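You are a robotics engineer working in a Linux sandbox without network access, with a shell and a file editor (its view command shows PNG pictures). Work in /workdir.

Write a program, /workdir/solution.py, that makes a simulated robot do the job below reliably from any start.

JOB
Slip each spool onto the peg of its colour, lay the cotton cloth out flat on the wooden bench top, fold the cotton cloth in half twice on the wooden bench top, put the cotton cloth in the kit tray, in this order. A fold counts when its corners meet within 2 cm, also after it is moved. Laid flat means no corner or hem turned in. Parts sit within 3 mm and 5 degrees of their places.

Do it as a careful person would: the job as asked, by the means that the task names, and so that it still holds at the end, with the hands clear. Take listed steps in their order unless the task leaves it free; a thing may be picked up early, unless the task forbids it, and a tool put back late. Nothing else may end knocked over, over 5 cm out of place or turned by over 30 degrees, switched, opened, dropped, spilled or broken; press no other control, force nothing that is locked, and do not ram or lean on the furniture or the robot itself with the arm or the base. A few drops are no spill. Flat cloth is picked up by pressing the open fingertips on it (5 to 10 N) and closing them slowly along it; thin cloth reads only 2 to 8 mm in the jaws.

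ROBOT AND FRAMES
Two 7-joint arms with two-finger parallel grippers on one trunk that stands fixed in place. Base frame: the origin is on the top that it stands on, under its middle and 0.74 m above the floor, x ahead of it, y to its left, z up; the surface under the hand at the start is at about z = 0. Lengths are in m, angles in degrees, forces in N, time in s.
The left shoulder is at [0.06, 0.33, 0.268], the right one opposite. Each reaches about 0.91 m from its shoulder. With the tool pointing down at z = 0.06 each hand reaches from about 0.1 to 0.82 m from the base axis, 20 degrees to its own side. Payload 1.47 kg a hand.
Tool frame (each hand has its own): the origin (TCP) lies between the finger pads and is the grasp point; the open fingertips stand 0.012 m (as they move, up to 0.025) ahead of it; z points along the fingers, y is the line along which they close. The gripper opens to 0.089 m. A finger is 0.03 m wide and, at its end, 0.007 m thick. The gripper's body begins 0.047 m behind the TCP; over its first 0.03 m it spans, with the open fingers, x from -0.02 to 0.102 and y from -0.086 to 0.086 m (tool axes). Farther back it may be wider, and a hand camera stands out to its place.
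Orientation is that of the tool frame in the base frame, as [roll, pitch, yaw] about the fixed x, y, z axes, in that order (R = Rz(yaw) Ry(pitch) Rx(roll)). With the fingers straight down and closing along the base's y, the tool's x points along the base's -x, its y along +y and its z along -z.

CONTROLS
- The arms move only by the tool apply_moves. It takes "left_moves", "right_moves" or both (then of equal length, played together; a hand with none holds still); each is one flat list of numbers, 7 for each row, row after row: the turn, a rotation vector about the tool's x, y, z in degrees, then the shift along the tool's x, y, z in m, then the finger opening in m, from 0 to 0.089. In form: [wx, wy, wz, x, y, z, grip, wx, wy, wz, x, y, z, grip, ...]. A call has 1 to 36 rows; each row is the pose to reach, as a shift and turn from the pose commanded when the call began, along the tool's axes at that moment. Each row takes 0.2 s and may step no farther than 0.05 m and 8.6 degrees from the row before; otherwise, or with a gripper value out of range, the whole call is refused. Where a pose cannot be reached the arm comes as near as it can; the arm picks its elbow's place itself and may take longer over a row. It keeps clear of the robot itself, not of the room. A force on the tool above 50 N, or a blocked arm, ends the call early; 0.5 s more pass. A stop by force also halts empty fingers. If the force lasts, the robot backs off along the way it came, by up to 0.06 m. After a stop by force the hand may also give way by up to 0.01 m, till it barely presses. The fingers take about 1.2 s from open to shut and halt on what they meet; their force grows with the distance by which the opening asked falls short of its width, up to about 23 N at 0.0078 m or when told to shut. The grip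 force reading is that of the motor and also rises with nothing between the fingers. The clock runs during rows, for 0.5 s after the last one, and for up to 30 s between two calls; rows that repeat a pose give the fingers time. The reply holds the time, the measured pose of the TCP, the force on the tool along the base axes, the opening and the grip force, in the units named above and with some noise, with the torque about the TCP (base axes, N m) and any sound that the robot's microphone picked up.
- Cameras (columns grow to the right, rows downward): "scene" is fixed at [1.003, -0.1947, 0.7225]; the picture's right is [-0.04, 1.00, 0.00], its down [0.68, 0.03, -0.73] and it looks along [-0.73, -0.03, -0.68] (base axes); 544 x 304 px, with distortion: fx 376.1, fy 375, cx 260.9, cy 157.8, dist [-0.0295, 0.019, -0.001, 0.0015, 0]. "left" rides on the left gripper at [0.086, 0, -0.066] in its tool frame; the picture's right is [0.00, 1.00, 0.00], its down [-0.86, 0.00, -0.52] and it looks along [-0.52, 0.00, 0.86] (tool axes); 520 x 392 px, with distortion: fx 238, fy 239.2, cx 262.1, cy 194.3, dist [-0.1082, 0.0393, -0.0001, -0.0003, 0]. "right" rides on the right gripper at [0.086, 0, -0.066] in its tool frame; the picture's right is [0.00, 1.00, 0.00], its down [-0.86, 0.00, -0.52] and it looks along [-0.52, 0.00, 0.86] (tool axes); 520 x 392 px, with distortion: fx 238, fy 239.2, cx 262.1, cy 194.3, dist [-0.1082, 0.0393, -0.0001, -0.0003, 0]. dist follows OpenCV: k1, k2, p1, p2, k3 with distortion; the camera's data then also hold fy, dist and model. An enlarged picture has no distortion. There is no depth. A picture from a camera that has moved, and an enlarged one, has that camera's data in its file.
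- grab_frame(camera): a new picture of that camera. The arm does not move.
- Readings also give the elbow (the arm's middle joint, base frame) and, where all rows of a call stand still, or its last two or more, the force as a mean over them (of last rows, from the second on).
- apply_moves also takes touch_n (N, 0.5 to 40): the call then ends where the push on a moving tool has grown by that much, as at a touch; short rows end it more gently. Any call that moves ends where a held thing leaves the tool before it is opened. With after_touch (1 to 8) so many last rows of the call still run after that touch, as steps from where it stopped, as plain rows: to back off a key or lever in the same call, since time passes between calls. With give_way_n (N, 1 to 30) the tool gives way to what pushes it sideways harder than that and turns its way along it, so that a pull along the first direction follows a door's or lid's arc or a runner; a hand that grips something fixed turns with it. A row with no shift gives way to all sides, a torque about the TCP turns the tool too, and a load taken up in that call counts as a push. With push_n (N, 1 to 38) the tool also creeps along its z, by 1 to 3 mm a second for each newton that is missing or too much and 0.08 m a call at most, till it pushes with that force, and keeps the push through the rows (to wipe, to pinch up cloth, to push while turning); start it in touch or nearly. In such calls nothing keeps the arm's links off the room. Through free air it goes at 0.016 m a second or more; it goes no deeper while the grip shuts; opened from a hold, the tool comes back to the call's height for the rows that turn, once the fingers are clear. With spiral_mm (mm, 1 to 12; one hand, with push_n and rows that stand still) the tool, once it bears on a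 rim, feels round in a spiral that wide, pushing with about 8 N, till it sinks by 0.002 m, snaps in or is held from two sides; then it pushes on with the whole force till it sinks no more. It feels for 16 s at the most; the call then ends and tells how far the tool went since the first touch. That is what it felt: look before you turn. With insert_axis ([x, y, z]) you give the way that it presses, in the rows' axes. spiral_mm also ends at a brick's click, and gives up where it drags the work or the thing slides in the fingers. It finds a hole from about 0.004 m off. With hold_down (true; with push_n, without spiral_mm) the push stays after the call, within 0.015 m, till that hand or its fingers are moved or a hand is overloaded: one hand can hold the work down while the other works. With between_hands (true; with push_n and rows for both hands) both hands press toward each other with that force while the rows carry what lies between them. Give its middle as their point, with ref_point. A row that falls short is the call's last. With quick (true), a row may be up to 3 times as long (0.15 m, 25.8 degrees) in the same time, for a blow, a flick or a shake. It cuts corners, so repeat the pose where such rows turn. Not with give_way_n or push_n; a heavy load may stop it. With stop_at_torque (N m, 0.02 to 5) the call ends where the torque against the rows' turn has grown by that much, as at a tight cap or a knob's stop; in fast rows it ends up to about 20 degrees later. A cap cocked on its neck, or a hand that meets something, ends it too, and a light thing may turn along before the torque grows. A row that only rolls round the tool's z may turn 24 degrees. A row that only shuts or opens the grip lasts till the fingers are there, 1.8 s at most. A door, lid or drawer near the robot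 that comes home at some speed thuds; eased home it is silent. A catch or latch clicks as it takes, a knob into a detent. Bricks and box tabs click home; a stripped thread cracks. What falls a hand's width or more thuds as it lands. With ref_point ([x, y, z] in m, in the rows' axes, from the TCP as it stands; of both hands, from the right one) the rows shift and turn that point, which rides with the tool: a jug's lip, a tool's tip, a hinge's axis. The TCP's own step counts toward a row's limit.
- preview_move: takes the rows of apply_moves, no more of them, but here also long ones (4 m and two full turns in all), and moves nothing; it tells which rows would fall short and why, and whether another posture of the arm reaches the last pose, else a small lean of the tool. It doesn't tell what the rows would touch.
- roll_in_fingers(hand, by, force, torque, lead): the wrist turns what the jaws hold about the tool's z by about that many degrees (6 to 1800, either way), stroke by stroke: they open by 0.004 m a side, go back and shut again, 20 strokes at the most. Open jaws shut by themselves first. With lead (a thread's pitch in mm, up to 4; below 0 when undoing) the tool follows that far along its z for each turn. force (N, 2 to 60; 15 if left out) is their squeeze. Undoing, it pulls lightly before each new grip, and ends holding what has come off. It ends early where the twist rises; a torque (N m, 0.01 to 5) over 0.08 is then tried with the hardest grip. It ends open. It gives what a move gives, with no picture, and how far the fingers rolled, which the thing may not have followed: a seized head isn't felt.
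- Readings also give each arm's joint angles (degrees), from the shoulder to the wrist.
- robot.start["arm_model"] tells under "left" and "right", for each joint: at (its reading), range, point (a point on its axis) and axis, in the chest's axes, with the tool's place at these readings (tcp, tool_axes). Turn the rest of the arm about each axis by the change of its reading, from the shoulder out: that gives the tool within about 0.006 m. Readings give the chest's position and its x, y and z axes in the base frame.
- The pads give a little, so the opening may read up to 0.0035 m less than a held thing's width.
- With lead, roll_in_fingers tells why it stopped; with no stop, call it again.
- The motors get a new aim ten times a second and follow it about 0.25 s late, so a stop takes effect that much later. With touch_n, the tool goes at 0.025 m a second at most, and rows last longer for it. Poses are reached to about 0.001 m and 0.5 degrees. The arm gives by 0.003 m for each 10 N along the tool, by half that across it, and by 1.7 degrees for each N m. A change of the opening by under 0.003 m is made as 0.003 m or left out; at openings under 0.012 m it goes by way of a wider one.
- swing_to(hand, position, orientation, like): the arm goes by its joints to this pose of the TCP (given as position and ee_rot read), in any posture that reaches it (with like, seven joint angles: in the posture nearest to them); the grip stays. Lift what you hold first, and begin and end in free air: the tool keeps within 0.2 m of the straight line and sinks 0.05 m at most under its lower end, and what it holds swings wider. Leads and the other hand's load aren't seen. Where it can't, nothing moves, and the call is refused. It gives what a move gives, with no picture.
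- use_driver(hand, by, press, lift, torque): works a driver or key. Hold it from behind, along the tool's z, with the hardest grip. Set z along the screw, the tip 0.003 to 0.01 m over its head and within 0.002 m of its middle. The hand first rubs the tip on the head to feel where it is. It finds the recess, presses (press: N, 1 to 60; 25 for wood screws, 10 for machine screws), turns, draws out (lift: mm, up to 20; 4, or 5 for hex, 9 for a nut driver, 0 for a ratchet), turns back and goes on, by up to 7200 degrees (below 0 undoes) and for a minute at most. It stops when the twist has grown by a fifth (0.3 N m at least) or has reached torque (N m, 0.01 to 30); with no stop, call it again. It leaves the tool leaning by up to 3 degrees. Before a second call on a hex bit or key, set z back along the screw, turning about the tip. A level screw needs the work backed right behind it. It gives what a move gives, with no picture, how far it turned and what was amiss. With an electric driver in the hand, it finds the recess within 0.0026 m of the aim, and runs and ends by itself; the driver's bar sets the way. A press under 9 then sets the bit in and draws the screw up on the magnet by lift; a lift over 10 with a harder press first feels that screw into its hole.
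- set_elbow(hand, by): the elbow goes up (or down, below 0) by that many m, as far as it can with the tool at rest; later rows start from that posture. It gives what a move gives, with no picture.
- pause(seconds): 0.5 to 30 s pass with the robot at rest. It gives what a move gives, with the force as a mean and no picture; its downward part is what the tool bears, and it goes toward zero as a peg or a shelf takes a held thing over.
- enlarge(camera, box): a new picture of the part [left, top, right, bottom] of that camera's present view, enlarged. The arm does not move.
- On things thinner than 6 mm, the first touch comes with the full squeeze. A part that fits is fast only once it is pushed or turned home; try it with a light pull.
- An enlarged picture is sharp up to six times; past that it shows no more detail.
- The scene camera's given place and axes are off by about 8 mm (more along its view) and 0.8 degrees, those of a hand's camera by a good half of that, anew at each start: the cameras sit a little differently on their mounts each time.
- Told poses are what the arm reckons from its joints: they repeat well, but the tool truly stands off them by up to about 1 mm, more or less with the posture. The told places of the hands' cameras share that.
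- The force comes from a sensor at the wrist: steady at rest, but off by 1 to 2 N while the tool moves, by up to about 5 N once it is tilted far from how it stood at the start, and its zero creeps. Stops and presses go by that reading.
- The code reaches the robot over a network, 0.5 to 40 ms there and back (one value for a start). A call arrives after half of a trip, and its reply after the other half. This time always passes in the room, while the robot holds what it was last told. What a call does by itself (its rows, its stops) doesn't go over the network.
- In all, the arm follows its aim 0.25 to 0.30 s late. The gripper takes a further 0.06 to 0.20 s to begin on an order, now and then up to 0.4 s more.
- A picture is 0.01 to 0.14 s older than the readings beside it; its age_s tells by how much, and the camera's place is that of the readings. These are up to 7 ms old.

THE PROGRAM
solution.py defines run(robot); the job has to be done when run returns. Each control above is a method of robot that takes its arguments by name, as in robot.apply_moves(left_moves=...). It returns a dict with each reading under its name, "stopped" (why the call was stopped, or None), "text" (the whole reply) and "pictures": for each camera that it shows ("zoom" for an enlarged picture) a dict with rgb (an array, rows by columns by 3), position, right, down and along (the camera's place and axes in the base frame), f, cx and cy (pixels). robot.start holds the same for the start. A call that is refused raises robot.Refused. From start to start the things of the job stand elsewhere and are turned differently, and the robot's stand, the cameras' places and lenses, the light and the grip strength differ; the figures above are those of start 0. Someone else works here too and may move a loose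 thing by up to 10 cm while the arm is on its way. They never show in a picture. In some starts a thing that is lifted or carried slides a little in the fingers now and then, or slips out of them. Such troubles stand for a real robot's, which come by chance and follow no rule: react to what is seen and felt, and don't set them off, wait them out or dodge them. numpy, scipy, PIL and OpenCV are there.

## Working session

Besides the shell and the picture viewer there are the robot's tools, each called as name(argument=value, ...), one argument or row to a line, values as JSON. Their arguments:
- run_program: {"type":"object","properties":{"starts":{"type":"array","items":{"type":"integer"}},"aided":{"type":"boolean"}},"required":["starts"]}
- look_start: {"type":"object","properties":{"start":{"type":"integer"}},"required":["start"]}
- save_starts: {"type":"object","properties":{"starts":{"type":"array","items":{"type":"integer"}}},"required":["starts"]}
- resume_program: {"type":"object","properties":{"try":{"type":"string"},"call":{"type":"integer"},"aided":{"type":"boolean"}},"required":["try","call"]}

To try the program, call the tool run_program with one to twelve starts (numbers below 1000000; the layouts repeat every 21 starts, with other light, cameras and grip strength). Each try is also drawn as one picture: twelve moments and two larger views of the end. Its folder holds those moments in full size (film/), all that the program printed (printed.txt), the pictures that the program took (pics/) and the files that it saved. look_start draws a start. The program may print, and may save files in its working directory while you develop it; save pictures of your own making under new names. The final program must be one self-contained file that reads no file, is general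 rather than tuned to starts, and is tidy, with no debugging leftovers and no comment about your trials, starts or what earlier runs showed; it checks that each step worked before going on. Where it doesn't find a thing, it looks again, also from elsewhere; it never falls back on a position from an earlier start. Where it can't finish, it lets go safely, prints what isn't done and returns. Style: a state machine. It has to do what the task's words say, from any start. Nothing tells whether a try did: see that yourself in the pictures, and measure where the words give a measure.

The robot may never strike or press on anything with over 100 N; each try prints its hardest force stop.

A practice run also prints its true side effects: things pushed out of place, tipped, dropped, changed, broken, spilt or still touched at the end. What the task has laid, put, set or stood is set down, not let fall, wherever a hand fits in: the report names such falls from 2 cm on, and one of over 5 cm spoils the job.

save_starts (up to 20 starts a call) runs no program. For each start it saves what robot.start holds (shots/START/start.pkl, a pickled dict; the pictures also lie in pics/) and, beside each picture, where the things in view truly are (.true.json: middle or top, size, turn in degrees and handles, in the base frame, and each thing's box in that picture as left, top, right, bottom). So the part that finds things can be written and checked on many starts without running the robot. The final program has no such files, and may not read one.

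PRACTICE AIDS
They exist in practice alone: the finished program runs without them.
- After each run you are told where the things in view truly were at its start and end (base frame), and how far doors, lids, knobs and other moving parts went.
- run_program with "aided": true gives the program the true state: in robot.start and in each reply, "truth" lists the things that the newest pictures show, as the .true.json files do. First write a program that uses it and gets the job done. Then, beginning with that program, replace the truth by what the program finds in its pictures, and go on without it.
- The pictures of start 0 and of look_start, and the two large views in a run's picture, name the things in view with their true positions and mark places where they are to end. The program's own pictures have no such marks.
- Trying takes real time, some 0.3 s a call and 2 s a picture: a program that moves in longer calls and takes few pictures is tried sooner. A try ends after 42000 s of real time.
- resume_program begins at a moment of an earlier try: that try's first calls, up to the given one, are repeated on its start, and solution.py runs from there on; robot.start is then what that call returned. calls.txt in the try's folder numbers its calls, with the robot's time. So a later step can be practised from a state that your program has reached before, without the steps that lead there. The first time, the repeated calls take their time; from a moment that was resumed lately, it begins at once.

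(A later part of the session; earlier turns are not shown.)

```bash
cd /workdir
grep -E "^(STATE|SEEN|TRUE|TROUBLE|CLAMP|STOW|FIRST|FRONT)" runs/033_start29/log.txt | cut -c1-260; for s in 22 23 24 25; do echo "=== $s"; grep -E "^(SEEN|TRUE inspect|TROUBLE|HANG|LAY_BY \(True|DRAW \(True|FRONT)" runs/034_start$s/log.txt | cut -c1-230; done
```

```text
STATE feel_edge t 0 real 1198
FRONT 0.619
STATE inspect t 246.3 real 1224
SEEN inspect0 area 0.977 cut 0 ('corners', [[545, -239], [542, 111], [192, 118], [196, -235]], 'sides', [348, 350, 351, 353], 'gaps', [1, 3, 2, 4]) -> fold_once
TRUE inspect0 call 12 [[193, 121, 1], [191, -233, 1], [548, -240, 1], [546, 110, 1]] open 0.98 top 0.005 spread [353, 506]
STATE fold_once t 250.6 real 1239
FIRST [429, -60]
STATE inspect t 277.4 real 1403
SEEN inspect1 area 0.495 cut 0 ('corners', [[609, -147], [601, 31], [254, 27], [249, -148]], 'sides', [360, 178, 346, 176], 'gaps', [4, 1, 2, 6]) -> bring_out
TRUE inspect1 call 28 [[251, -145, 1], [256, -145, 2], [612, -144, 2], [606, -140, 1]] open 0.5 top 0.008 spread [7, 361]
STATE bring_out t 285.3 real 1424
STATE inspect t 295.8 real 1465
SEEN inspect1 area 0.491 cut 0 ('corners', [[640, -145], [635, 33], [287, 30], [286, -144]], 'sides', [354, 178, 349, 174], 'gaps', [2, 3, 0, 4]) -> fold_twice
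TRUE inspect1 call 35 [[288, -144, 1], [293, -143, 2], [646, -145, -8], [641, -141, -6]] open 0.52 top 0.008 spread [7, 358]
STATE fold_twice t 298.8 real 1477
CLAMP (True, {'right': [640, -145], 'left': [635, 33]}, [(0.0019, 27.3), (0.0019, 27.9)])
STATE inspect t 322.1 real 1662
SEEN inspect2 area 0.252 cut 0 ('corners', [[460, -146], [460, 34], [280, 32], [283, -143]], 'sides', [177, 180, 181, 175], 'gaps', [2, 2, 3, 1]) -> turn_round
TRUE inspect2 call 49 [[287, -144, 1], [290, -143, 2], [280, -142, 3], [285, -140, 4]] open 0.27 top 0.017 spread [5, 10]
STATE turn_round t 331.3 real 1694
STATE inspect t 350.9 real 1904
SEEN inspect2 area 0.252 cut 0 ('corners', [[616, -166], [653, 6], [480, 49], [441, -125]], 'sides', [180, 175, 178, 179], 'gaps', [2, 2, 3, 2]) -> bring_out
TRUE inspect2 call 58 [[650, 6, -9], [649, 6, -2], [659, 4, -3], [651, 6, 0]] open 0.26 top 0.017 spread [7, 11]
STATE bring_out t 354.5 real 1918
STATE inspect t 362.8 real 1972
SEEN inspect2 area 0.252 cut 0 ('corners', [[642, -153], [642, 22], [463, 28], [463, -152]], 'sides', [179, 174, 179, 180], 'gaps', [2, 1, 4, 1]) -> stow
TRUE inspect2 call 65 [[640, 23, -4], [638, 22, 1], [648, 21, 1], [640, 22, 3]] open 0.26 top 0.016 spread [5, 10]
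STATE stow t 364.5 real 1980
TRUE stow call 69 [[641, 13, 19], [637, 13, 20], [647, 13, 21], [640, 15, 23]] open 0.25 top 0.023 spread [5, 10]
CLAMP (True, {'right': [642, -153], 'left': [642, 22]}, [(0.0033, 27.5), (0.0033, 27.5)])
TRUE stow call 72 [[475, 340, 259], [482, 342, 256], [477, 343, 260], [482, 345, 259]] open 0.1 top 0.26 spread [4, 9]
TRUE stow call 74 [[300, 418, 42], [308, 416, 42], [304, 420, 45], [309, 419, 45]] open 0.24 top 0.045 spread [5, 10]
STOW ([357, 311], 158, [159.0, -12.0, -31.0])
STATE inspect t 397.1 real 2432
SEEN inspect2 area 0.253 cut 0 ('corners', [[391, 209], [459, 380], [289, 438], [231, 268]], 'sides', [170, 184, 181, 180], 'gaps', [0, 3, 4, 4]) -> finish
TRUE inspect2 call 82 [[296, 430, 10], [299, 431, 8], [291, 435, 7], [295, 436, 7]] open 0.26 top 0.023 spread [4, 9]
STATE finish t 405.4 real 2459
=== 22
FRONT 0.619
SEEN inspect0 area 0.258 cut 0 None -> spread
TRUE inspect0 call 25 [[236, -337, 3], [325, -317, 25], [400, -356, 1], [310, -148, 1]] open 0.26 top 0.082 spread [94, 227]
HANG 0.854 span 327
LAY_BY (True, 0, [([302, -125], 0.15), ([398, -357], 0.79)], ([469, -60], 45))
SEEN inspect0 area 0.746 cut 0 ('corners', [[627, -232], [629, 115], [346, 105], [367, -241]], 'sides', [260, 347, 284, 346], 'gaps', [1, 2, 3, 2]) -> haul
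TRUE inspect0 call 43 [[347, 108, 1], [367, -237, 9], [633, -230, -91], [620, 112, -66]] open 0.78 top 0.009 spread [284, 452]
SEEN inspect0 area 0.977 cut 0 ('corners', [[606, -247], [604, 107], [252, 109], [254, -237]], 'sides', [353, 353, 353, 346], 'gaps', [1, 7, 2, 0]) -> fold_once
TRUE inspect0 call 56 [[251, 112, 1], [253, -235, 8], [608, -246, 1], [607, 104, 1]] open 0.99 top 0.008 spread [350, 506]
SEEN inspect1 area 0.495 cut 0 ('corners', [[610, -147], [606, 29], [252, 27], [253, -147]], 'sides', [357, 176, 354, 174], 'gaps', [2, 2, 1, 2]) -> bring_out
TRUE inspect1 call 72 [[251, -145, 1], [257, -143, 9], [611, -145, 2], [608, -140, 1]] open 0.51 top 0.009 spread [10, 360]
SEEN inspect1 area 0.486 cut 0 ('corners', [[642, -147], [633, 29], [286, 29], [287, -144]], 'sides', [355, 176, 347, 173], 'gaps', [3, 1, 0, 2]) -> bring_out
TRUE inspect1 call 79 [[285, -144, 1], [292, -141, 9], [645, -145, -4], [642, -140, -6]] open 0.53 top 0.009 spread [11, 360]
SEEN inspect1 area 0.482 cut 0 ('corners', [[642, -147], [634, 29], [291, 33], [291, -141]], 'sides', [350, 176, 343, 174], 'gaps', [3, 2, 1, 1]) -> bring_out
TRUE inspect1 call 86 [[290, -141, 1], [296, -139, 9], [646, -145, -7], [642, -141, -7]] open 0.52 top 0.009 spread [10, 356]
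SEEN inspect1 area 0.478 cut 0 ('corners', [[642, -147], [634, 29], [294, 35], [294, -138]], 'sides', [348, 176, 340, 174], 'gaps', [3, 1, 1, 1]) -> haul
TRUE inspect1 call 93 [[292, -138, 1], [298, -136, 9], [647, -146, -9], [644, -141, -9]] open 0.51 top 0.009 spread [10, 355]
SEEN inspect0 area 0.494 cut 0 ('corners', [[625, -137], [623, 38], [265, 35], [269, -139]], 'sides', [356, 175, 357, 174], 'gaps', [2, 1, 0, 1]) -> haul
TRUE inspect0 call 105 [[267, -138, 1], [273, -136, 9], [627, -135, 2], [624, -131, 1]] open 0.5 top 0.009 spread [10, 360]
SEEN inspect0 area 0.494 cut 0 ('corners', [[613, -132], [608, 43], [251, 36], [257, -138]], 'sides', [356, 175, 357, 174], 'gaps', [2, 1, 1, 1]) -> spread
TRUE inspect0 call 117 [[255, -138, 1], [261, -135, 9], [615, -130, 2], [612, -126, 1]] open 0.52 top 0.009 spread [10, 360]
DRAW (True, [250, 38], 0.91, [414, 80])
SEEN inspect0 area 0.435 cut 0 ('corners', [[572, -131], [580, 53], [293, 73], [211, -78]], 'sides', [364, 184, 287, 172], 'gaps', [10, 1, 8, 30]) -> spread
TRUE inspect0 call 126 [[225, -52, 1], [231, -50, 9], [575, -120, 2], [572, -116, 1]] open 0.45 top 0.03 spread [10, 357]
DRAW (True, [580, 54], 0.96, [414, 80])
SEEN inspect0 area 0.394 cut 0 None -> spread
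TRUE inspect0 call 136 [[241, -63, 1], [247, -61, 9], [591, -41, 2], [584, -41, 1]] open 0.41 top 0.036 spread [10, 351]
DRAW (True, [287, 106], 0.72, [414, 80])
SEEN inspect0 area 0.354 cut 0 None -> spread
TRUE inspect0 call 146 [[241, 8, 1], [248, 12, 8], [579, -49, 2], [573, -48, 1]] open 0.37 top 0.038 spread [11, 343]
DRAW (True, [372, 115], 0.0, [414, 80])
SEEN inspect0 area 0.302 cut 0 ('corners', [[593, -62], [506, 120], [288, 64], [359, -83]], 'sides', [235, 202, 225, 164], 'gaps', [19, 19, 12, 26]) -> spread
TRUE inspect0 call 157 [[295, 58, 1], [304, 58, 8], [581, -52, 2], [574, -50, 1]] open 0.32 top 0.037 spread [11, 306]
HANG 0.329 span 249
TROUBLE no safe path ['spread:1709', 'spread:1293', '<genexpr>:1293', 'g:1855', 'lay_by:1340', '_carry2:1910', 'carry:1222', 'go:328', 'move:300'] IKr[275,-182,365][28,-12,-1,105,0,116,118]
SEEN inspect0 area 0.239 cut 0 None -> spread
TRUE inspect0 call 180 [[460, 88, 1], [430, 94, 1], [420, -191, 1], [332, -68, 6]] open 0.26 top 0.056 spread [151, 285]
DRAW (True, [334, -72], 0.73, [414, 80])
SEEN inspect0 area 0.223 cut 0 None -> spread
TRUE inspect0 call 194 [[455, 103, 1], [427, 106, 1], [314, -110, 1], [352, 35, 1]] open 0.24 top 0.053 spread [103, 255]
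DRAW (True, [354, 32], 0.58, [414, 80])
SEEN inspect0 area 0.216 cut 0 None -> spread
TRUE inspect0 call 208 [[503, 142, 1], [481, 151, 1], [286, 51, 1], [424, 123, 9]] open 0.23 top 0.047 spread [64, 235]
DRAW (True, [522, 79], 0.0, [414, -200])
SEEN inspect0 area 0.259 cut 0 None -> spread
TRUE inspect0 call 222 [[549, 46, 1], [492, -20, 19], [312, 64, 1], [433, 114, 4]] open 0.28 top 0.047 spread [131, 238]
DRAW (True, [545, 44], 0.8, [414, 80])
SEEN inspect0 area 0.239 cut 0 None -> spread
TRUE inspect0 call 233 [[461, 103, 1], [481, 10, 23], [306, 61, 1], [432, 108, 1]] open 0.25 top 0.048 spread [98, 184]
HANG 0.245 span 194
LAY_BY (True, 0, [([460, 100], 0.0), ([503, -111], 0.44)], ([469, -60], -30))
SEEN inspect0 area 0.384 cut 0 None -> haul
TRUE inspect0 call 252 [[639, 19, -33], [584, -67, 20], [325, -99, 1], [615, 50, 1]] open 0.41 top 0.054 spread [115, 337]
SEEN inspect0 area 0.432 cut 0 None -> haul
TRUE inspect0 call 264 [[646, 2, -40], [568, -60, 19], [290, -107, 1], [578, 83, 1]] open 0.46 top 0.043 spread [116, 375]
SEEN inspect0 area 0.454 cut 0 None -> haul
TRUE inspect0 call 276 [[649, -17, -39], [553, -59, 18], [264, -106, 1], [548, 92, 1]] open 0.48 top 0.041 spread [152, 397]
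SEEN inspect0 area 0.476 cut 0 None -> haul
TRUE inspect0 call 288 [[646, -39, -36], [532, -59, 17], [237, -105, 19], [518, 96, 1]] open 0.49 top 0.043 spread [156, 418]
SEEN inspect0 area 0.488 cut 0 None -> haul
TRUE inspect0 call 300 [[651, -55, -30], [521, -60, 15], [223, -108, 3], [505, 98, 1]] open 0.51 top 0.042 spread [159, 433]
SEEN inspect0 area 0.5 cut 0 None -> haul
TRUE inspect0 call 313 [[653, -65, -20], [511, -59, 15], [212, -105, 1], [494, 99, 1]] open 0.52 top 0.042 spread [160, 443]
SEEN inspect0 area 0.516 cut 0 None -> haul
TRUE inspect0 call 325 [[651, -72, -13], [500, -58, 15], [199, -103, 1], [482, 103, 2]] open 0.54 top 0.039 spread [163, 453]
SEEN inspect0 area 0.536 cut 0 None -> haul
TRUE inspect0 call 337 [[649, -72, -2], [490, -58, 15], [187, -102, 1], [467, 108, 2]] open 0.56 top 0.039 spread [168, 463]
SEEN inspect0 area 0.555 cut 0 None -> haul
TRUE inspect0 call 349 [[638, -78, 1], [476, -58, 15], [174, -97, 19], [451, 112, 2]] open 0.58 top 0.038 spread [172, 465]
SEEN inspect0 area 0.553 cut 0 None -> haul
TRUE inspect0 call 361 [[628, -84, 1], [465, -59, 15], [161, -98, 1], [441, 114, 2]] open 0.58 top 0.037 spread [175, 467]
=== 23
FRONT 0.6197
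SEEN inspect0 area 0.25 cut 0 None -> spread
TRUE inspect0 call 26 [[234, -409, 4], [303, -358, 22], [433, -393, 10], [286, -225, 1]] open 0.25 top 0.08 spread [135, 223]
HANG 0.435 span 263
LAY_BY (True, 0, [([267, -223], 0.01), ([433, -397], 0.14)], ([470, -60], -30))
SEEN inspect0 area 0.585 cut 0 ('corners', [[606, -171], [622, 103], [362, 143], [334, -131]], 'sides', [275, 274, 263, 275], 'gaps', [4, 8, 19, 2]) -> haul
TRUE inspect0 call 45 [[431, 148, 1], [333, -128, 11], [608, -193, 2], [587, 71, 1]] open 0.6 top 0.041 spread [265, 384]
SEEN inspect0 area 0.628 cut 0 ('corners', [[610, -157], [598, 110], [311, 140], [310, -134]], 'sides', [301, 267, 288, 274], 'gaps', [2, 6, 22, 1]) -> spread
TRUE inspect0 call 58 [[380, 158, 1], [307, -132, 8], [607, -172, 1], [577, 74, 2]] open 0.64 top 0.036 spread [248, 401]
HANG 0.591 span 307
LAY_BY (True, 180, [([380, 151], 0.0), ([312, -134], 0.9)], ([470, -60], -30))
SEEN inspect0 area 0.618 cut 0 ('corners', [[613, -212], [639, 92], [373, 81], [334, -181]], 'sides', [281, 305, 266, 266], 'gaps', [1, 19, 5, 2]) -> haul
TRUE inspect0 call 77 [[600, 112, 5], [558, -217, 2], [331, -184, 1], [370, 27, 4]] open 0.63 top 0.035 spread [229, 400]
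SEEN inspect0 area 0.638 cut 0 ('corners', [[595, -188], [589, 112], [312, 84], [311, -188]], 'sides', [284, 300, 279, 272], 'gaps', [1, 17, 8, 0]) -> spread
TRUE inspect0 call 90 [[549, 131, 6], [541, -198, 2], [306, -187, 1], [321, 25, 2]] open 0.65 top 0.036 spread [235, 400]
HANG 0.541 span 266
LAY_BY (True, 180, [([321, 82], 0.05), ([311, -190], 0.94)], ([470, -60], -30))
SEEN inspect0 area 0.679 cut 0 ('corners', [[621, -196], [600, 98], [317, 82], [321, -207]], 'sides', [301, 295, 284, 289], 'gaps', [1, 4, 22, 0]) -> haul
TRUE inspect0 call 109 [[370, 101, 4], [317, -207, 5], [571, -194, 2], [601, 35, 4]] open 0.7 top 0.039 spread [240, 373]
SEEN inspect0 area 0.695 cut 0 ('corners', [[585, -204], [579, 90], [287, 85], [282, -205]], 'sides', [303, 293, 291, 290], 'gaps', [1, 2, 16, 1]) -> spread
TRUE inspect0 call 122 [[356, 111, 1], [280, -207, 6], [535, -200, 2], [575, 27, 4]] open 0.71 top 0.027 spread [235, 377]
HANG 0.573 span 280
LAY_BY (True, 180, [([357, 106], 0.0), ([282, -209], 0.92)], ([470, -60], -30))
SEEN inspect0 area 0.599 cut 0 ('corners', [[608, -196], [623, 106], [412, 131], [320, -157]], 'sides', [290, 303, 212, 303], 'gaps', [0, 17, 0, 11]) -> haul
TRUE inspect0 call 141 [[559, 101, 15], [561, -201, 1], [319, -145, 1], [366, 78, 8]] open 0.61 top 0.035 spread [228, 344]
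SEEN inspect0 area 0.593 cut 0 ('corners', [[572, -193], [590, 106], [381, 130], [284, -156]], 'sides', [290, 300, 210, 301], 'gaps', [0, 20, 1, 9]) -> spread
TRUE inspect0 call 154 [[523, 100, 15], [525, -199, 1], [281, -146, 1], [336, 72, 7]] open 0.61 top 0.035 spread [225, 345]
HANG 0.651 span 323
LAY_BY (True, 180, [([337, 74], 0.0), ([285, -148], 0.95)], ([470, -60], -22))
SEEN inspect0 area 0.641 cut 0 ('corners', [[628, -231], [612, 107], [426, 113], [319, -193]], 'sides', [312, 338, 187, 324], 'gaps', [6, 5, 19, 11]) -> haul
TRUE inspect0 call 173 [[462, 125, 18], [324, -190, 4], [571, -229, 1], [570, 113, 3]] open 0.65 top 0.042 spread [250, 390]
SEEN inspect0 area 0.661 cut 0 ('corners', [[584, -238], [580, 102], [381, 112], [277, -193]], 'sides', [311, 340, 200, 322], 'gaps', [7, 5, 13, 7]) -> spread
TRUE inspect0 call 186 [[416, 136, 12], [279, -189, 5], [526, -235, 1], [522, 104, 2]] open 0.67 top 0.029 spread [251, 387]
HANG 0.679 span 318
LAY_BY (True, 180, [([415, 135], 0.08), ([281, -193], 0.84)], ([470, -60], -13))
SEEN inspect0 area 0.749 cut 0 ('corners', [[639, -222], [627, 134], [393, 158], [330, -184]], 'sides', [311, 356, 236, 348], 'gaps', [8, 18, 18, 5]) -> haul
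TRUE inspect0 call 200 [[578, 121, 2], [582, -224, 2], [329, -183, 1], [379, 139, 1]] open 0.76 top 0.026 spread [256, 416]
SEEN inspect0 area 0.771 cut 0 ('corners', [[586, -225], [578, 130], [329, 160], [280, -186]], 'sides', [309, 355, 251, 349], 'gaps', [8, 20, 9, 2]) -> spread
TRUE inspect0 call 213 [[528, 117, 3], [529, -227, 2], [275, -184, 1], [322, 155, 1]] open 0.79 top 0.027 spread [258, 434]
HANG 0.759 span 327
LAY_BY (True, 180, [([325, 150], 0.85), ([279, -186], 0.9)], ([470, -60], 14))
SEEN inspect0 area 0.736 cut 0 ('corners', [[629, -233], [626, 119], [362, 111], [362, -235]], 'sides', [267, 352, 265, 346], 'gaps', [1, 2, 6, 1]) -> haul
TRUE inspect0 call 227 [[365, 116, 1], [359, -235, 4], [631, -231, -87], [632, 119, -88]] open 0.77 top 0.01 spread [287, 456]
SEEN inspect0 area 0.989 cut 0 ('corners', [[638, -236], [637, 116], [282, 113], [284, -237]], 'sides', [354, 353, 355, 350], 'gaps', [3, 5, 3, 0]) -> haul
TRUE inspect0 call 238 [[280, 118, 1], [279, -236, 4], [634, -235, 1], [634, 117, -3]] open 0.98 top 0.005 spread [354, 501]
SEEN inspect0 area 0.991 cut 0 ('corners', [[611, -236], [608, 117], [253, 113], [257, -238]], 'sides', [354, 353, 355, 351], 'gaps', [3, 4, 2, 2]) -> fold_once
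TRUE inspect0 call 251 [[252, 118, 1], [251, -237, 4], [606, -235, 1], [607, 117, 1]] open 1.0 top 0.005 spread [355, 502]
SEEN inspect1 area 0.495 cut 0 ('corners', [[610, -150], [606, 28], [256, 26], [254, -150]], 'sides', [356, 178, 351, 176], 'gaps', [5, 1, 1, 2]) -> bring_out
TRUE inspect1 call 267 [[252, -146, 1], [251, -146, 5], [606, -146, 2], [607, -144, 2]] open 0.49 top 0.008 spread [4, 356]
SEEN inspect1 area 0.491 cut 0 ('corners', [[644, -148], [638, 29], [288, 25], [290, -149]], 'sides', [354, 177, 350, 174], 'gaps', [3, 1, 0, 1]) -> fold_twice
TRUE inspect1 call 274 [[287, -146, 1], [286, -146, 5], [641, -146, -2], [642, -144, -3]] open 0.51 top 0.006 spread [4, 356]
SEEN inspect2 area 0.248 cut 0 ('corners', [[465, -147], [462, 33], [287, 26], [290, -151]], 'sides', [175, 180, 176, 177], 'gaps', [1, 2, 0, 3]) -> turn_round
TRUE inspect2 call 288 [[288, -146, 1], [286, -147, 2], [294, -149, 2], [294, -145, 3]] open 0.27 top 0.015 spread [4, 8]
SEEN inspect2 area 0.244 cut 0 ('corners', [[629, -175], [657, 0], [493, 37], [455, -138]], 'sides', [178, 177, 168, 178], 'gaps', [3, 6, 2, 2]) -> bring_out
TRUE inspect2 call 297 [[652, -4, -25], [660, -3, -15], [653, 0, -9], [651, 0, -4]] open 0.26 top 0.016 spread [10, 21]
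SEEN inspect2 area 0.247 cut 0 ('corners', [[639, -165], [645, 12], [471, 19], [464, -160]], 'sides', [176, 177, 174, 179], 'gaps', [1, 3, 2, 2]) -> stow
TRUE inspect2 call 304 [[643, 10, -8], [647, 10, 1], [638, 13, 2], [634, 12, 3]] open 0.26 top 0.016 spread [10, 14]
=== 24
FRONT 0.6202
SEEN inspect0 area 0.194 cut 0 None -> spread
TRUE inspect0 call 23 [[258, -474, 1], [327, -406, 24], [368, -386, 1], [221, -314, 1]] open 0.21 top 0.067 spread [100, 164]
DRAW (True, [226, -318], 0.02, [416, 65])
SEEN inspect0 area 0.299 cut 0 ('corners', [[283, -320], [478, -202], [373, -57], [184, -200]], 'sides', [156, 228, 179, 238], 'gaps', [4, 40, 11, 8]) -> spread
TRUE inspect0 call 37 [[186, -203, 1], [327, -295, 31], [362, -245, 5], [343, -70, 1]] open 0.31 top 0.065 spread [171, 228]
DRAW (True, [320, -81], 0.0, [416, 65])
SEEN inspect0 area 0.197 cut 0 ('corners', [[373, -217], [434, -30], [341, 13], [229, -152]], 'sides', [158, 196, 102, 199], 'gaps', [16, 0, 10, 27]) -> spread
TRUE inspect0 call 51 [[323, -112, 1], [395, -145, 1], [436, -47, 1], [317, -16, 6]] open 0.21 top 0.071 spread [96, 151]
DRAW (True, [390, -188], 0.0, [416, 65])
SEEN inspect0 area 0.187 cut 0 None -> spread
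TRUE inspect0 call 60 [[328, -140, 1], [442, -42, 1], [400, 40, 1], [293, -11, 3]] open 0.21 top 0.072 spread [119, 194]
DRAW (True, [462, -57], 0.32, [416, 65])
SEEN inspect0 area 0.235 cut 0 None -> spread
TRUE inspect0 call 72 [[430, -168, 1], [436, 51, 1], [360, 78, 1], [318, -32, 6]] open 0.25 top 0.059 spread [118, 256]
HANG 0.497 span 244
LAY_BY (True, 0, [([465, 62], 0.0), ([433, -169], 0.84)], ([470, -75], -30))
SEEN inspect0 area 0.506 cut 0 ('corners', [[623, -216], [635, 51], [376, 34], [319, -146]], 'sides', [312, 268, 259, 189], 'gaps', [2, 10, 2, 17]) -> haul
TRUE inspect0 call 91 [[623, -216, 1], [592, 49, 19], [378, -53, 19], [327, -117, 23]] open 0.51 top 0.05 spread [237, 313]
SEEN inspect0 area 0.594 cut 0 ('corners', [[613, -219], [642, 57], [330, 42], [285, -150]], 'sides', [335, 277, 313, 198], 'gaps', [7, 27, 4, 19]) -> haul
TRUE inspect0 call 104 [[606, -217, 1], [585, 51, 18], [330, -56, 6], [291, -116, 23]] open 0.6 top 0.034 spread [269, 338]
SEEN inspect0 area 0.587 cut 0 ('corners', [[594, -197], [605, 75], [285, 44], [277, -156]], 'sides', [320, 272, 321, 200], 'gaps', [6, 14, 5, 16]) -> spread
TRUE inspect0 call 117 [[587, -196, 1], [559, 59, 1], [296, -55, 11], [275, -118, 24]] open 0.59 top 0.033 spread [257, 335]
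HANG 0.591 span 252
LAY_BY (True, 0, [([591, 72], 0.02), ([592, -198], 0.72)], ([470, -75], -30))
SEEN inspect0 area 0.576 cut 0 ('corners', [[611, -202], [619, 68], [318, 50], [317, -175]], 'sides', [295, 270, 302, 225], 'gaps', [2, 3, 16, 13]) -> haul
TRUE inspect0 call 136 [[606, -205, 1], [604, 50, 1], [346, -39, 9], [323, -157, 25]] open 0.59 top 0.035 spread [255, 350]
SEEN inspect0 area 0.653 cut 0 ('corners', [[621, -188], [607, 83], [279, 51], [277, -175]], 'sides', [344, 271, 329, 226], 'gaps', [8, 7, 14, 11]) -> spread
TRUE inspect0 call 149 [[611, -189, 1], [597, 54, 1], [300, -41, 1], [285, -161, 24]] open 0.66 top 0.028 spread [243, 380]
HANG 0.549 span 192
LAY_BY (True, 180, [([290, 42], 0.25), ([280, -163], 0.22)], ([470, -75], -30))
SEEN inspect0 area 0.53 cut 0 ('corners', [[614, -180], [621, 70], [366, 77], [317, -157]], 'sides', [298, 250, 255, 239], 'gaps', [4, 17, 3, 9]) -> haul
TRUE inspect0 call 168 [[324, -158, 6], [356, 45, 26], [603, -50, 1], [561, -173, 5]] open 0.53 top 0.031 spread [206, 300]
SEEN inspect0 area 0.547 cut 0 ('corners', [[593, -172], [585, 72], [324, 83], [292, -162]], 'sides', [301, 244, 261, 248], 'gaps', [4, 15, 5, 7]) -> spread
TRUE inspect0 call 181 [[297, -163, 5], [304, 41, 15], [575, -42, 1], [540, -168, 5]] open 0.55 top 0.031 spread [204, 315]
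HANG 0.683 span 276
LAY_BY (True, 180, [([295, 72], 0.01), ([296, -164], 0.9)], ([470, -75], -11))
SEEN inspect0 area 0.526 cut 0 ('corners', [[634, -221], [626, 59], [364, -2], [371, -222]], 'sides', [263, 280, 269, 220], 'gaps', [1, 6, 9, 8]) -> haul
TRUE inspect0 call 200 [[582, -213, 3], [588, 48, 15], [389, -118, 1], [410, -215, 1]] open 0.54 top 0.032 spread [172, 318]
SEEN inspect0 area 0.528 cut 0 ('corners', [[577, -225], [578, 54], [305, -4], [313, -217]], 'sides', [264, 280, 278, 213], 'gaps', [2, 5, 13, 4]) -> spread
TRUE inspect0 call 213 [[526, -216, 2], [540, 44, 15], [331, -116, 2], [349, -212, 1]] open 0.53 top 0.028 spread [177, 320]
HANG 0.545 span 202
LAY_BY (True, 180, [([322, 0], 0.03), ([317, -219], 0.91)], ([470, -75], -30))
SEEN inspect0 area 0.527 cut 0 ('corners', [[629, -169], [608, 74], [373, 107], [354, -173]], 'sides', [275, 244, 238, 281], 'gaps', [4, 16, 2, 8]) -> haul
TRUE inspect0 call 232 [[354, -169, 1], [364, 68, 19], [592, -68, 6], [565, -162, 5]] open 0.54 top 0.035 spread [211, 306]
SEEN inspect0 area 0.56 cut 0 ('corners', [[604, -180], [586, 62], [332, 114], [322, -172]], 'sides', [282, 242, 259, 286], 'gaps', [5, 13, 2, 3]) -> spread
TRUE inspect0 call 245 [[320, -171, 2], [321, 73, 19], [569, -79, 5], [535, -171, 11]] open 0.57 top 0.028 spread [215, 325]
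HANG 0.715 span 255
LAY_BY (True, 180, [([338, 115], 0.36), ([322, -172], 0.94)], ([470, -75], -1))
SEEN inspect0 area 0.607 cut 0 ('corners', [[641, -213], [627, 69], [352, 36], [344, -218]], 'sides', [298, 282, 277, 254], 'gaps', [1, 0, 15, 13]) -> haul
TRUE inspect0 call 260 [[593, -210, 3], [595, 36, 28], [422, -27, 1], [357, -212, 16]] open 0.62 top 0.028 spread [197, 344]
SEEN inspect0 area 0.625 cut 0 ('corners', [[580, -198], [561, 86], [279, 43], [283, -216]], 'sides', [298, 284, 286, 259], 'gaps', [0, 0, 13, 9]) -> spread
TRUE inspect0 call 273 [[532, -197, 2], [536, 47, 31], [351, -14, 1], [289, -206, 17]] open 0.64 top 0.031 spread [202, 354]
HANG 0.56 span 250
LAY_BY (True, 0, [([549, 93], 0.0), ([583, -199], 0.76)], ([470, -75], -30))
SEEN inspect0 area 0.6 cut 0 ('corners', [[614, -196], [623, 80], [352, 123], [359, -182]], 'sides', [256, 276, 275, 306], 'gaps', [2, 11, 34, 4]) -> haul
TRUE inspect0 call 292 [[582, -204, 3], [592, 26, 41], [432, 103, 1], [361, -177, 14]] open 0.6 top 0.041 spread [223, 342]
SEEN inspect0 area 0.638 cut 0 ('corners', [[624, -180], [576, 94], [318, 122], [323, -183]], 'sides', [301, 278, 260, 305], 'gaps', [5, 4, 14, 6]) -> haul
TRUE inspect0 call 305 [[570, -186, 1], [556, 43, 41], [381, 107, 1], [326, -175, 15]] open 0.64 top 0.041 spread [233, 349]
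=== 25
FRONT 0.6191
SEEN inspect0 area 0.288 cut 0 None -> spread
TRUE inspect0 call 26 [[166, -359, 2], [271, -348, 1], [346, -410, 1], [275, -192, 1]] open 0.29 top 0.07 spread [106, 229]
HANG 0.173 span 263
LAY_BY (True, 0, [([257, -183], 0.03), ([343, -408], 0.81)], ([469, -60], -30))
SEEN inspect0 area 0.684 cut 0 ('corners', [[613, -191], [634, 106], [355, 186], [318, -124]], 'sides', [302, 297, 290, 312], 'gaps', [0, 14, 54, 20]) -> haul
TRUE inspect0 call 45 [[445, 157, 1], [318, -95, 1], [630, -188, -1], [628, 48, -37]] open 0.7 top 0.04 spread [239, 391]
SEEN inspect0 area 0.76 cut 0 ('corners', [[623, -182], [621, 98], [310, 201], [289, -126]], 'sides', [338, 280, 327, 327], 'gaps', [3, 7, 51, 19]) -> haul
TRUE inspect0 call 58 [[376, 190, 1], [286, -100, 1], [626, -180, 3], [634, 68, -11]] open 0.78 top 0.03 spread [286, 447]
SEEN inspect0 area 0.806 cut 0 ('corners', [[599, -186], [615, 95], [289, 206], [256, -124]], 'sides', [348, 282, 344, 331], 'gaps', [4, 10, 37, 18]) -> haul
TRUE inspect0 call 71 [[331, 199, 1], [258, -105, 1], [599, -187, 1], [624, 75, 1]] open 0.82 top 0.029 spread [313, 470]
SEEN inspect0 area 0.844 cut 0 ('corners', [[570, -195], [599, 99], [273, 214], [229, -124]], 'sides', [348, 296, 346, 341], 'gaps', [3, 13, 22, 17]) -> spread
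TRUE inspect0 call 84 [[293, 206, 1], [231, -106, 1], [570, -197, 1], [609, 74, 1]] open 0.86 top 0.026 spread [318, 489]
HANG 0.298 span 321
LAY_BY (True, 180, [([293, 205], 0.88), ([229, -104], 0.77)], ([469, -60], -30))
SEEN inspect0 area 0.829 cut 0 ('corners', [[608, -232], [617, 111], [314, 111], [312, -244]], 'sides', [296, 343, 303, 354], 'gaps', [3, 1, 6, 3]) -> haul
TRUE inspect0 call 98 [[591, 113, 1], [566, -217, 2], [314, -248, 1], [319, 103, 10]] open 0.85 top 0.025 spread [272, 455]
SEEN inspect0 area 0.84 cut 0 ('corners', [[572, -234], [581, 114], [277, 110], [275, -245]], 'sides', [297, 348, 304, 355], 'gaps', [3, 1, 4, 1]) -> spread
TRUE inspect0 call 111 [[554, 114, 1], [531, -220, 2], [277, -248, 1], [281, 102, 10]] open 0.86 top 0.024 spread [273, 456]
HANG 0.297 span 330
LAY_BY (True, 180, [([276, 108], 0.71), ([276, -246], 0.89)], ([469, -60], -30))
SEEN inspect0 area 0.834 cut 0 ('corners', [[600, -237], [612, 116], [315, 131], [302, -223]], 'sides', [298, 354, 297, 355], 'gaps', [2, 0, 4, 3]) -> spread
TRUE inspect0 call 129 [[316, 128, 1], [306, -223, 5], [567, -237, 2], [565, 111, 9]] open 0.84 top 0.018 spread [261, 443]
HANG 0.265 span 333
LAY_BY (True, 180, [([315, 128], 0.9), ([302, -221], 0.83)], ([469, -60], -30))
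SEEN inspect0 area 0.839 cut 0 ('corners', [[613, -232], [609, 115], [312, 118], [309, -239]], 'sides', [304, 347, 296, 357], 'gaps', [4, 0, 4, 5]) -> spread
TRUE inspect0 call 147 [[563, 115, 2], [575, -232, 2], [315, -239, 5], [317, 113, 9]] open 0.85 top 0.017 spread [260, 432]
HANG 0.299 span 331
LAY_BY (True, 180, [([313, 118], 0.92), ([313, -239], 0.93)], ([469, -60], -30))
SEEN inspect0 area 0.838 cut 0 ('corners', [[611, -236], [610, 116], [312, 120], [312, -236]], 'sides', [299, 351, 298, 356], 'gaps', [1, 1, 5, 5]) -> spread
TRUE inspect0 call 165 [[315, 117, 1], [317, -236, 3], [569, -236, 2], [564, 111, 9]] open 0.84 top 0.017 spread [252, 435]
HANG 0.284 span 329
LAY_BY (True, 180, [([315, 119], 0.91), ([313, -235], 0.9)], ([469, -60], -30))
SEEN inspect0 area 0.838 cut 0 ('corners', [[609, -232], [613, 116], [314, 118], [312, -239]], 'sides', [298, 348, 300, 358], 'gaps', [1, 1, 4, 4]) -> spread
TRUE inspect0 call 183 [[569, 114, 2], [569, -232, 2], [316, -239, 5], [320, 113, 11]] open 0.85 top 0.016 spread [253, 434]
HANG 0.297 span 330
LAY_BY (True, 180, [([314, 118], 0.91), ([314, -238], 0.91)], ([469, -60], -30))
SEEN inspect0 area 0.84 cut 0 ('corners', [[610, -237], [616, 115], [315, 123], [313, -233]], 'sides', [297, 352, 300, 356], 'gaps', [0, 0, 6, 5]) -> spread
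TRUE inspect0 call 201 [[318, 119, 1], [317, -233, 2], [565, -237, 2], [570, 108, 8]] open 0.85 top 0.016 spread [252, 433]
HANG 0.28 span 329
LAY_BY (True, 180, [([318, 121], 0.8), ([314, -233], 0.91)], ([469, -60], -30))
SEEN inspect0 area 0.852 cut 0 ('corners', [[614, -236], [605, 116], [312, 124], [301, -233]], 'sides', [313, 352, 293, 357], 'gaps', [0, 4, 4, 5]) -> spread
TRUE inspect0 call 219 [[568, 114, 2], [583, -234, 1], [305, -233, 3], [318, 118, 10]] open 0.86 top 0.018 spread [278, 441]
HANG 0.295 span 330
LAY_BY (True, 180, [([313, 123], 0.93), ([304, -232], 0.82)], ([469, -60], -30))
SEEN inspect0 area 0.848 cut 0 ('corners', [[618, -238], [612, 115], [315, 121], [313, -235]], 'sides', [305, 353, 298, 356], 'gaps', [1, 2, 6, 5]) -> haul
TRUE inspect0 call 237 [[318, 117, 1], [317, -235, 1], [585, -240, 2], [566, 107, 8]] open 0.84 top 0.018 spread [268, 446]
SEEN inspect0 area 0.858 cut 0 ('corners', [[584, -237], [577, 117], [276, 121], [276, -235]], 'sides', [308, 353, 301, 356], 'gaps', [2, 1, 6, 4]) -> spread
TRUE inspect0 call 250 [[280, 117, 1], [280, -235, 2], [550, -239, 2], [531, 109, 9]] open 0.86 top 0.018 spread [270, 447]
HANG 0.289 span 328
LAY_BY (True, 180, [([279, 120], 0.78), ([277, -235], 0.92)], ([469, -60], -30))
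SEEN inspect0 area 0.843 cut 0 ('corners', [[612, -235], [612, 116], [313, 116], [311, -240]], 'sides', [301, 351, 299, 356], 'gaps', [1, 0, 4, 3]) -> spread
TRUE inspect0 call 268 [[573, 115, 2], [578, -233, 2], [314, -241, 2], [320, 111, 10]] open 0.85 top 0.018 spread [264, 440]
HANG 0.295 span 330
LAY_BY (True, 180, [([315, 117], 0.85), ([313, -239], 0.89)], ([469, -60], -30))
SEEN inspect0 area 0.845 cut 0 ('corners', [[609, -236], [617, 115], [314, 123], [312, -234]], 'sides', [298, 351, 303, 358], 'gaps', [0, 1, 5, 6]) -> spread
TRUE inspect0 call 286 [[316, 119, 1], [316, -233, 2], [564, -236, 3], [572, 106, 8]] open 0.85 top 0.018 spread [256, 433]
HANG 0.279 span 330
LAY_BY (True, 180, [([315, 121], 0.93), ([313, -233], 0.88)], ([469, -60], -30))
```

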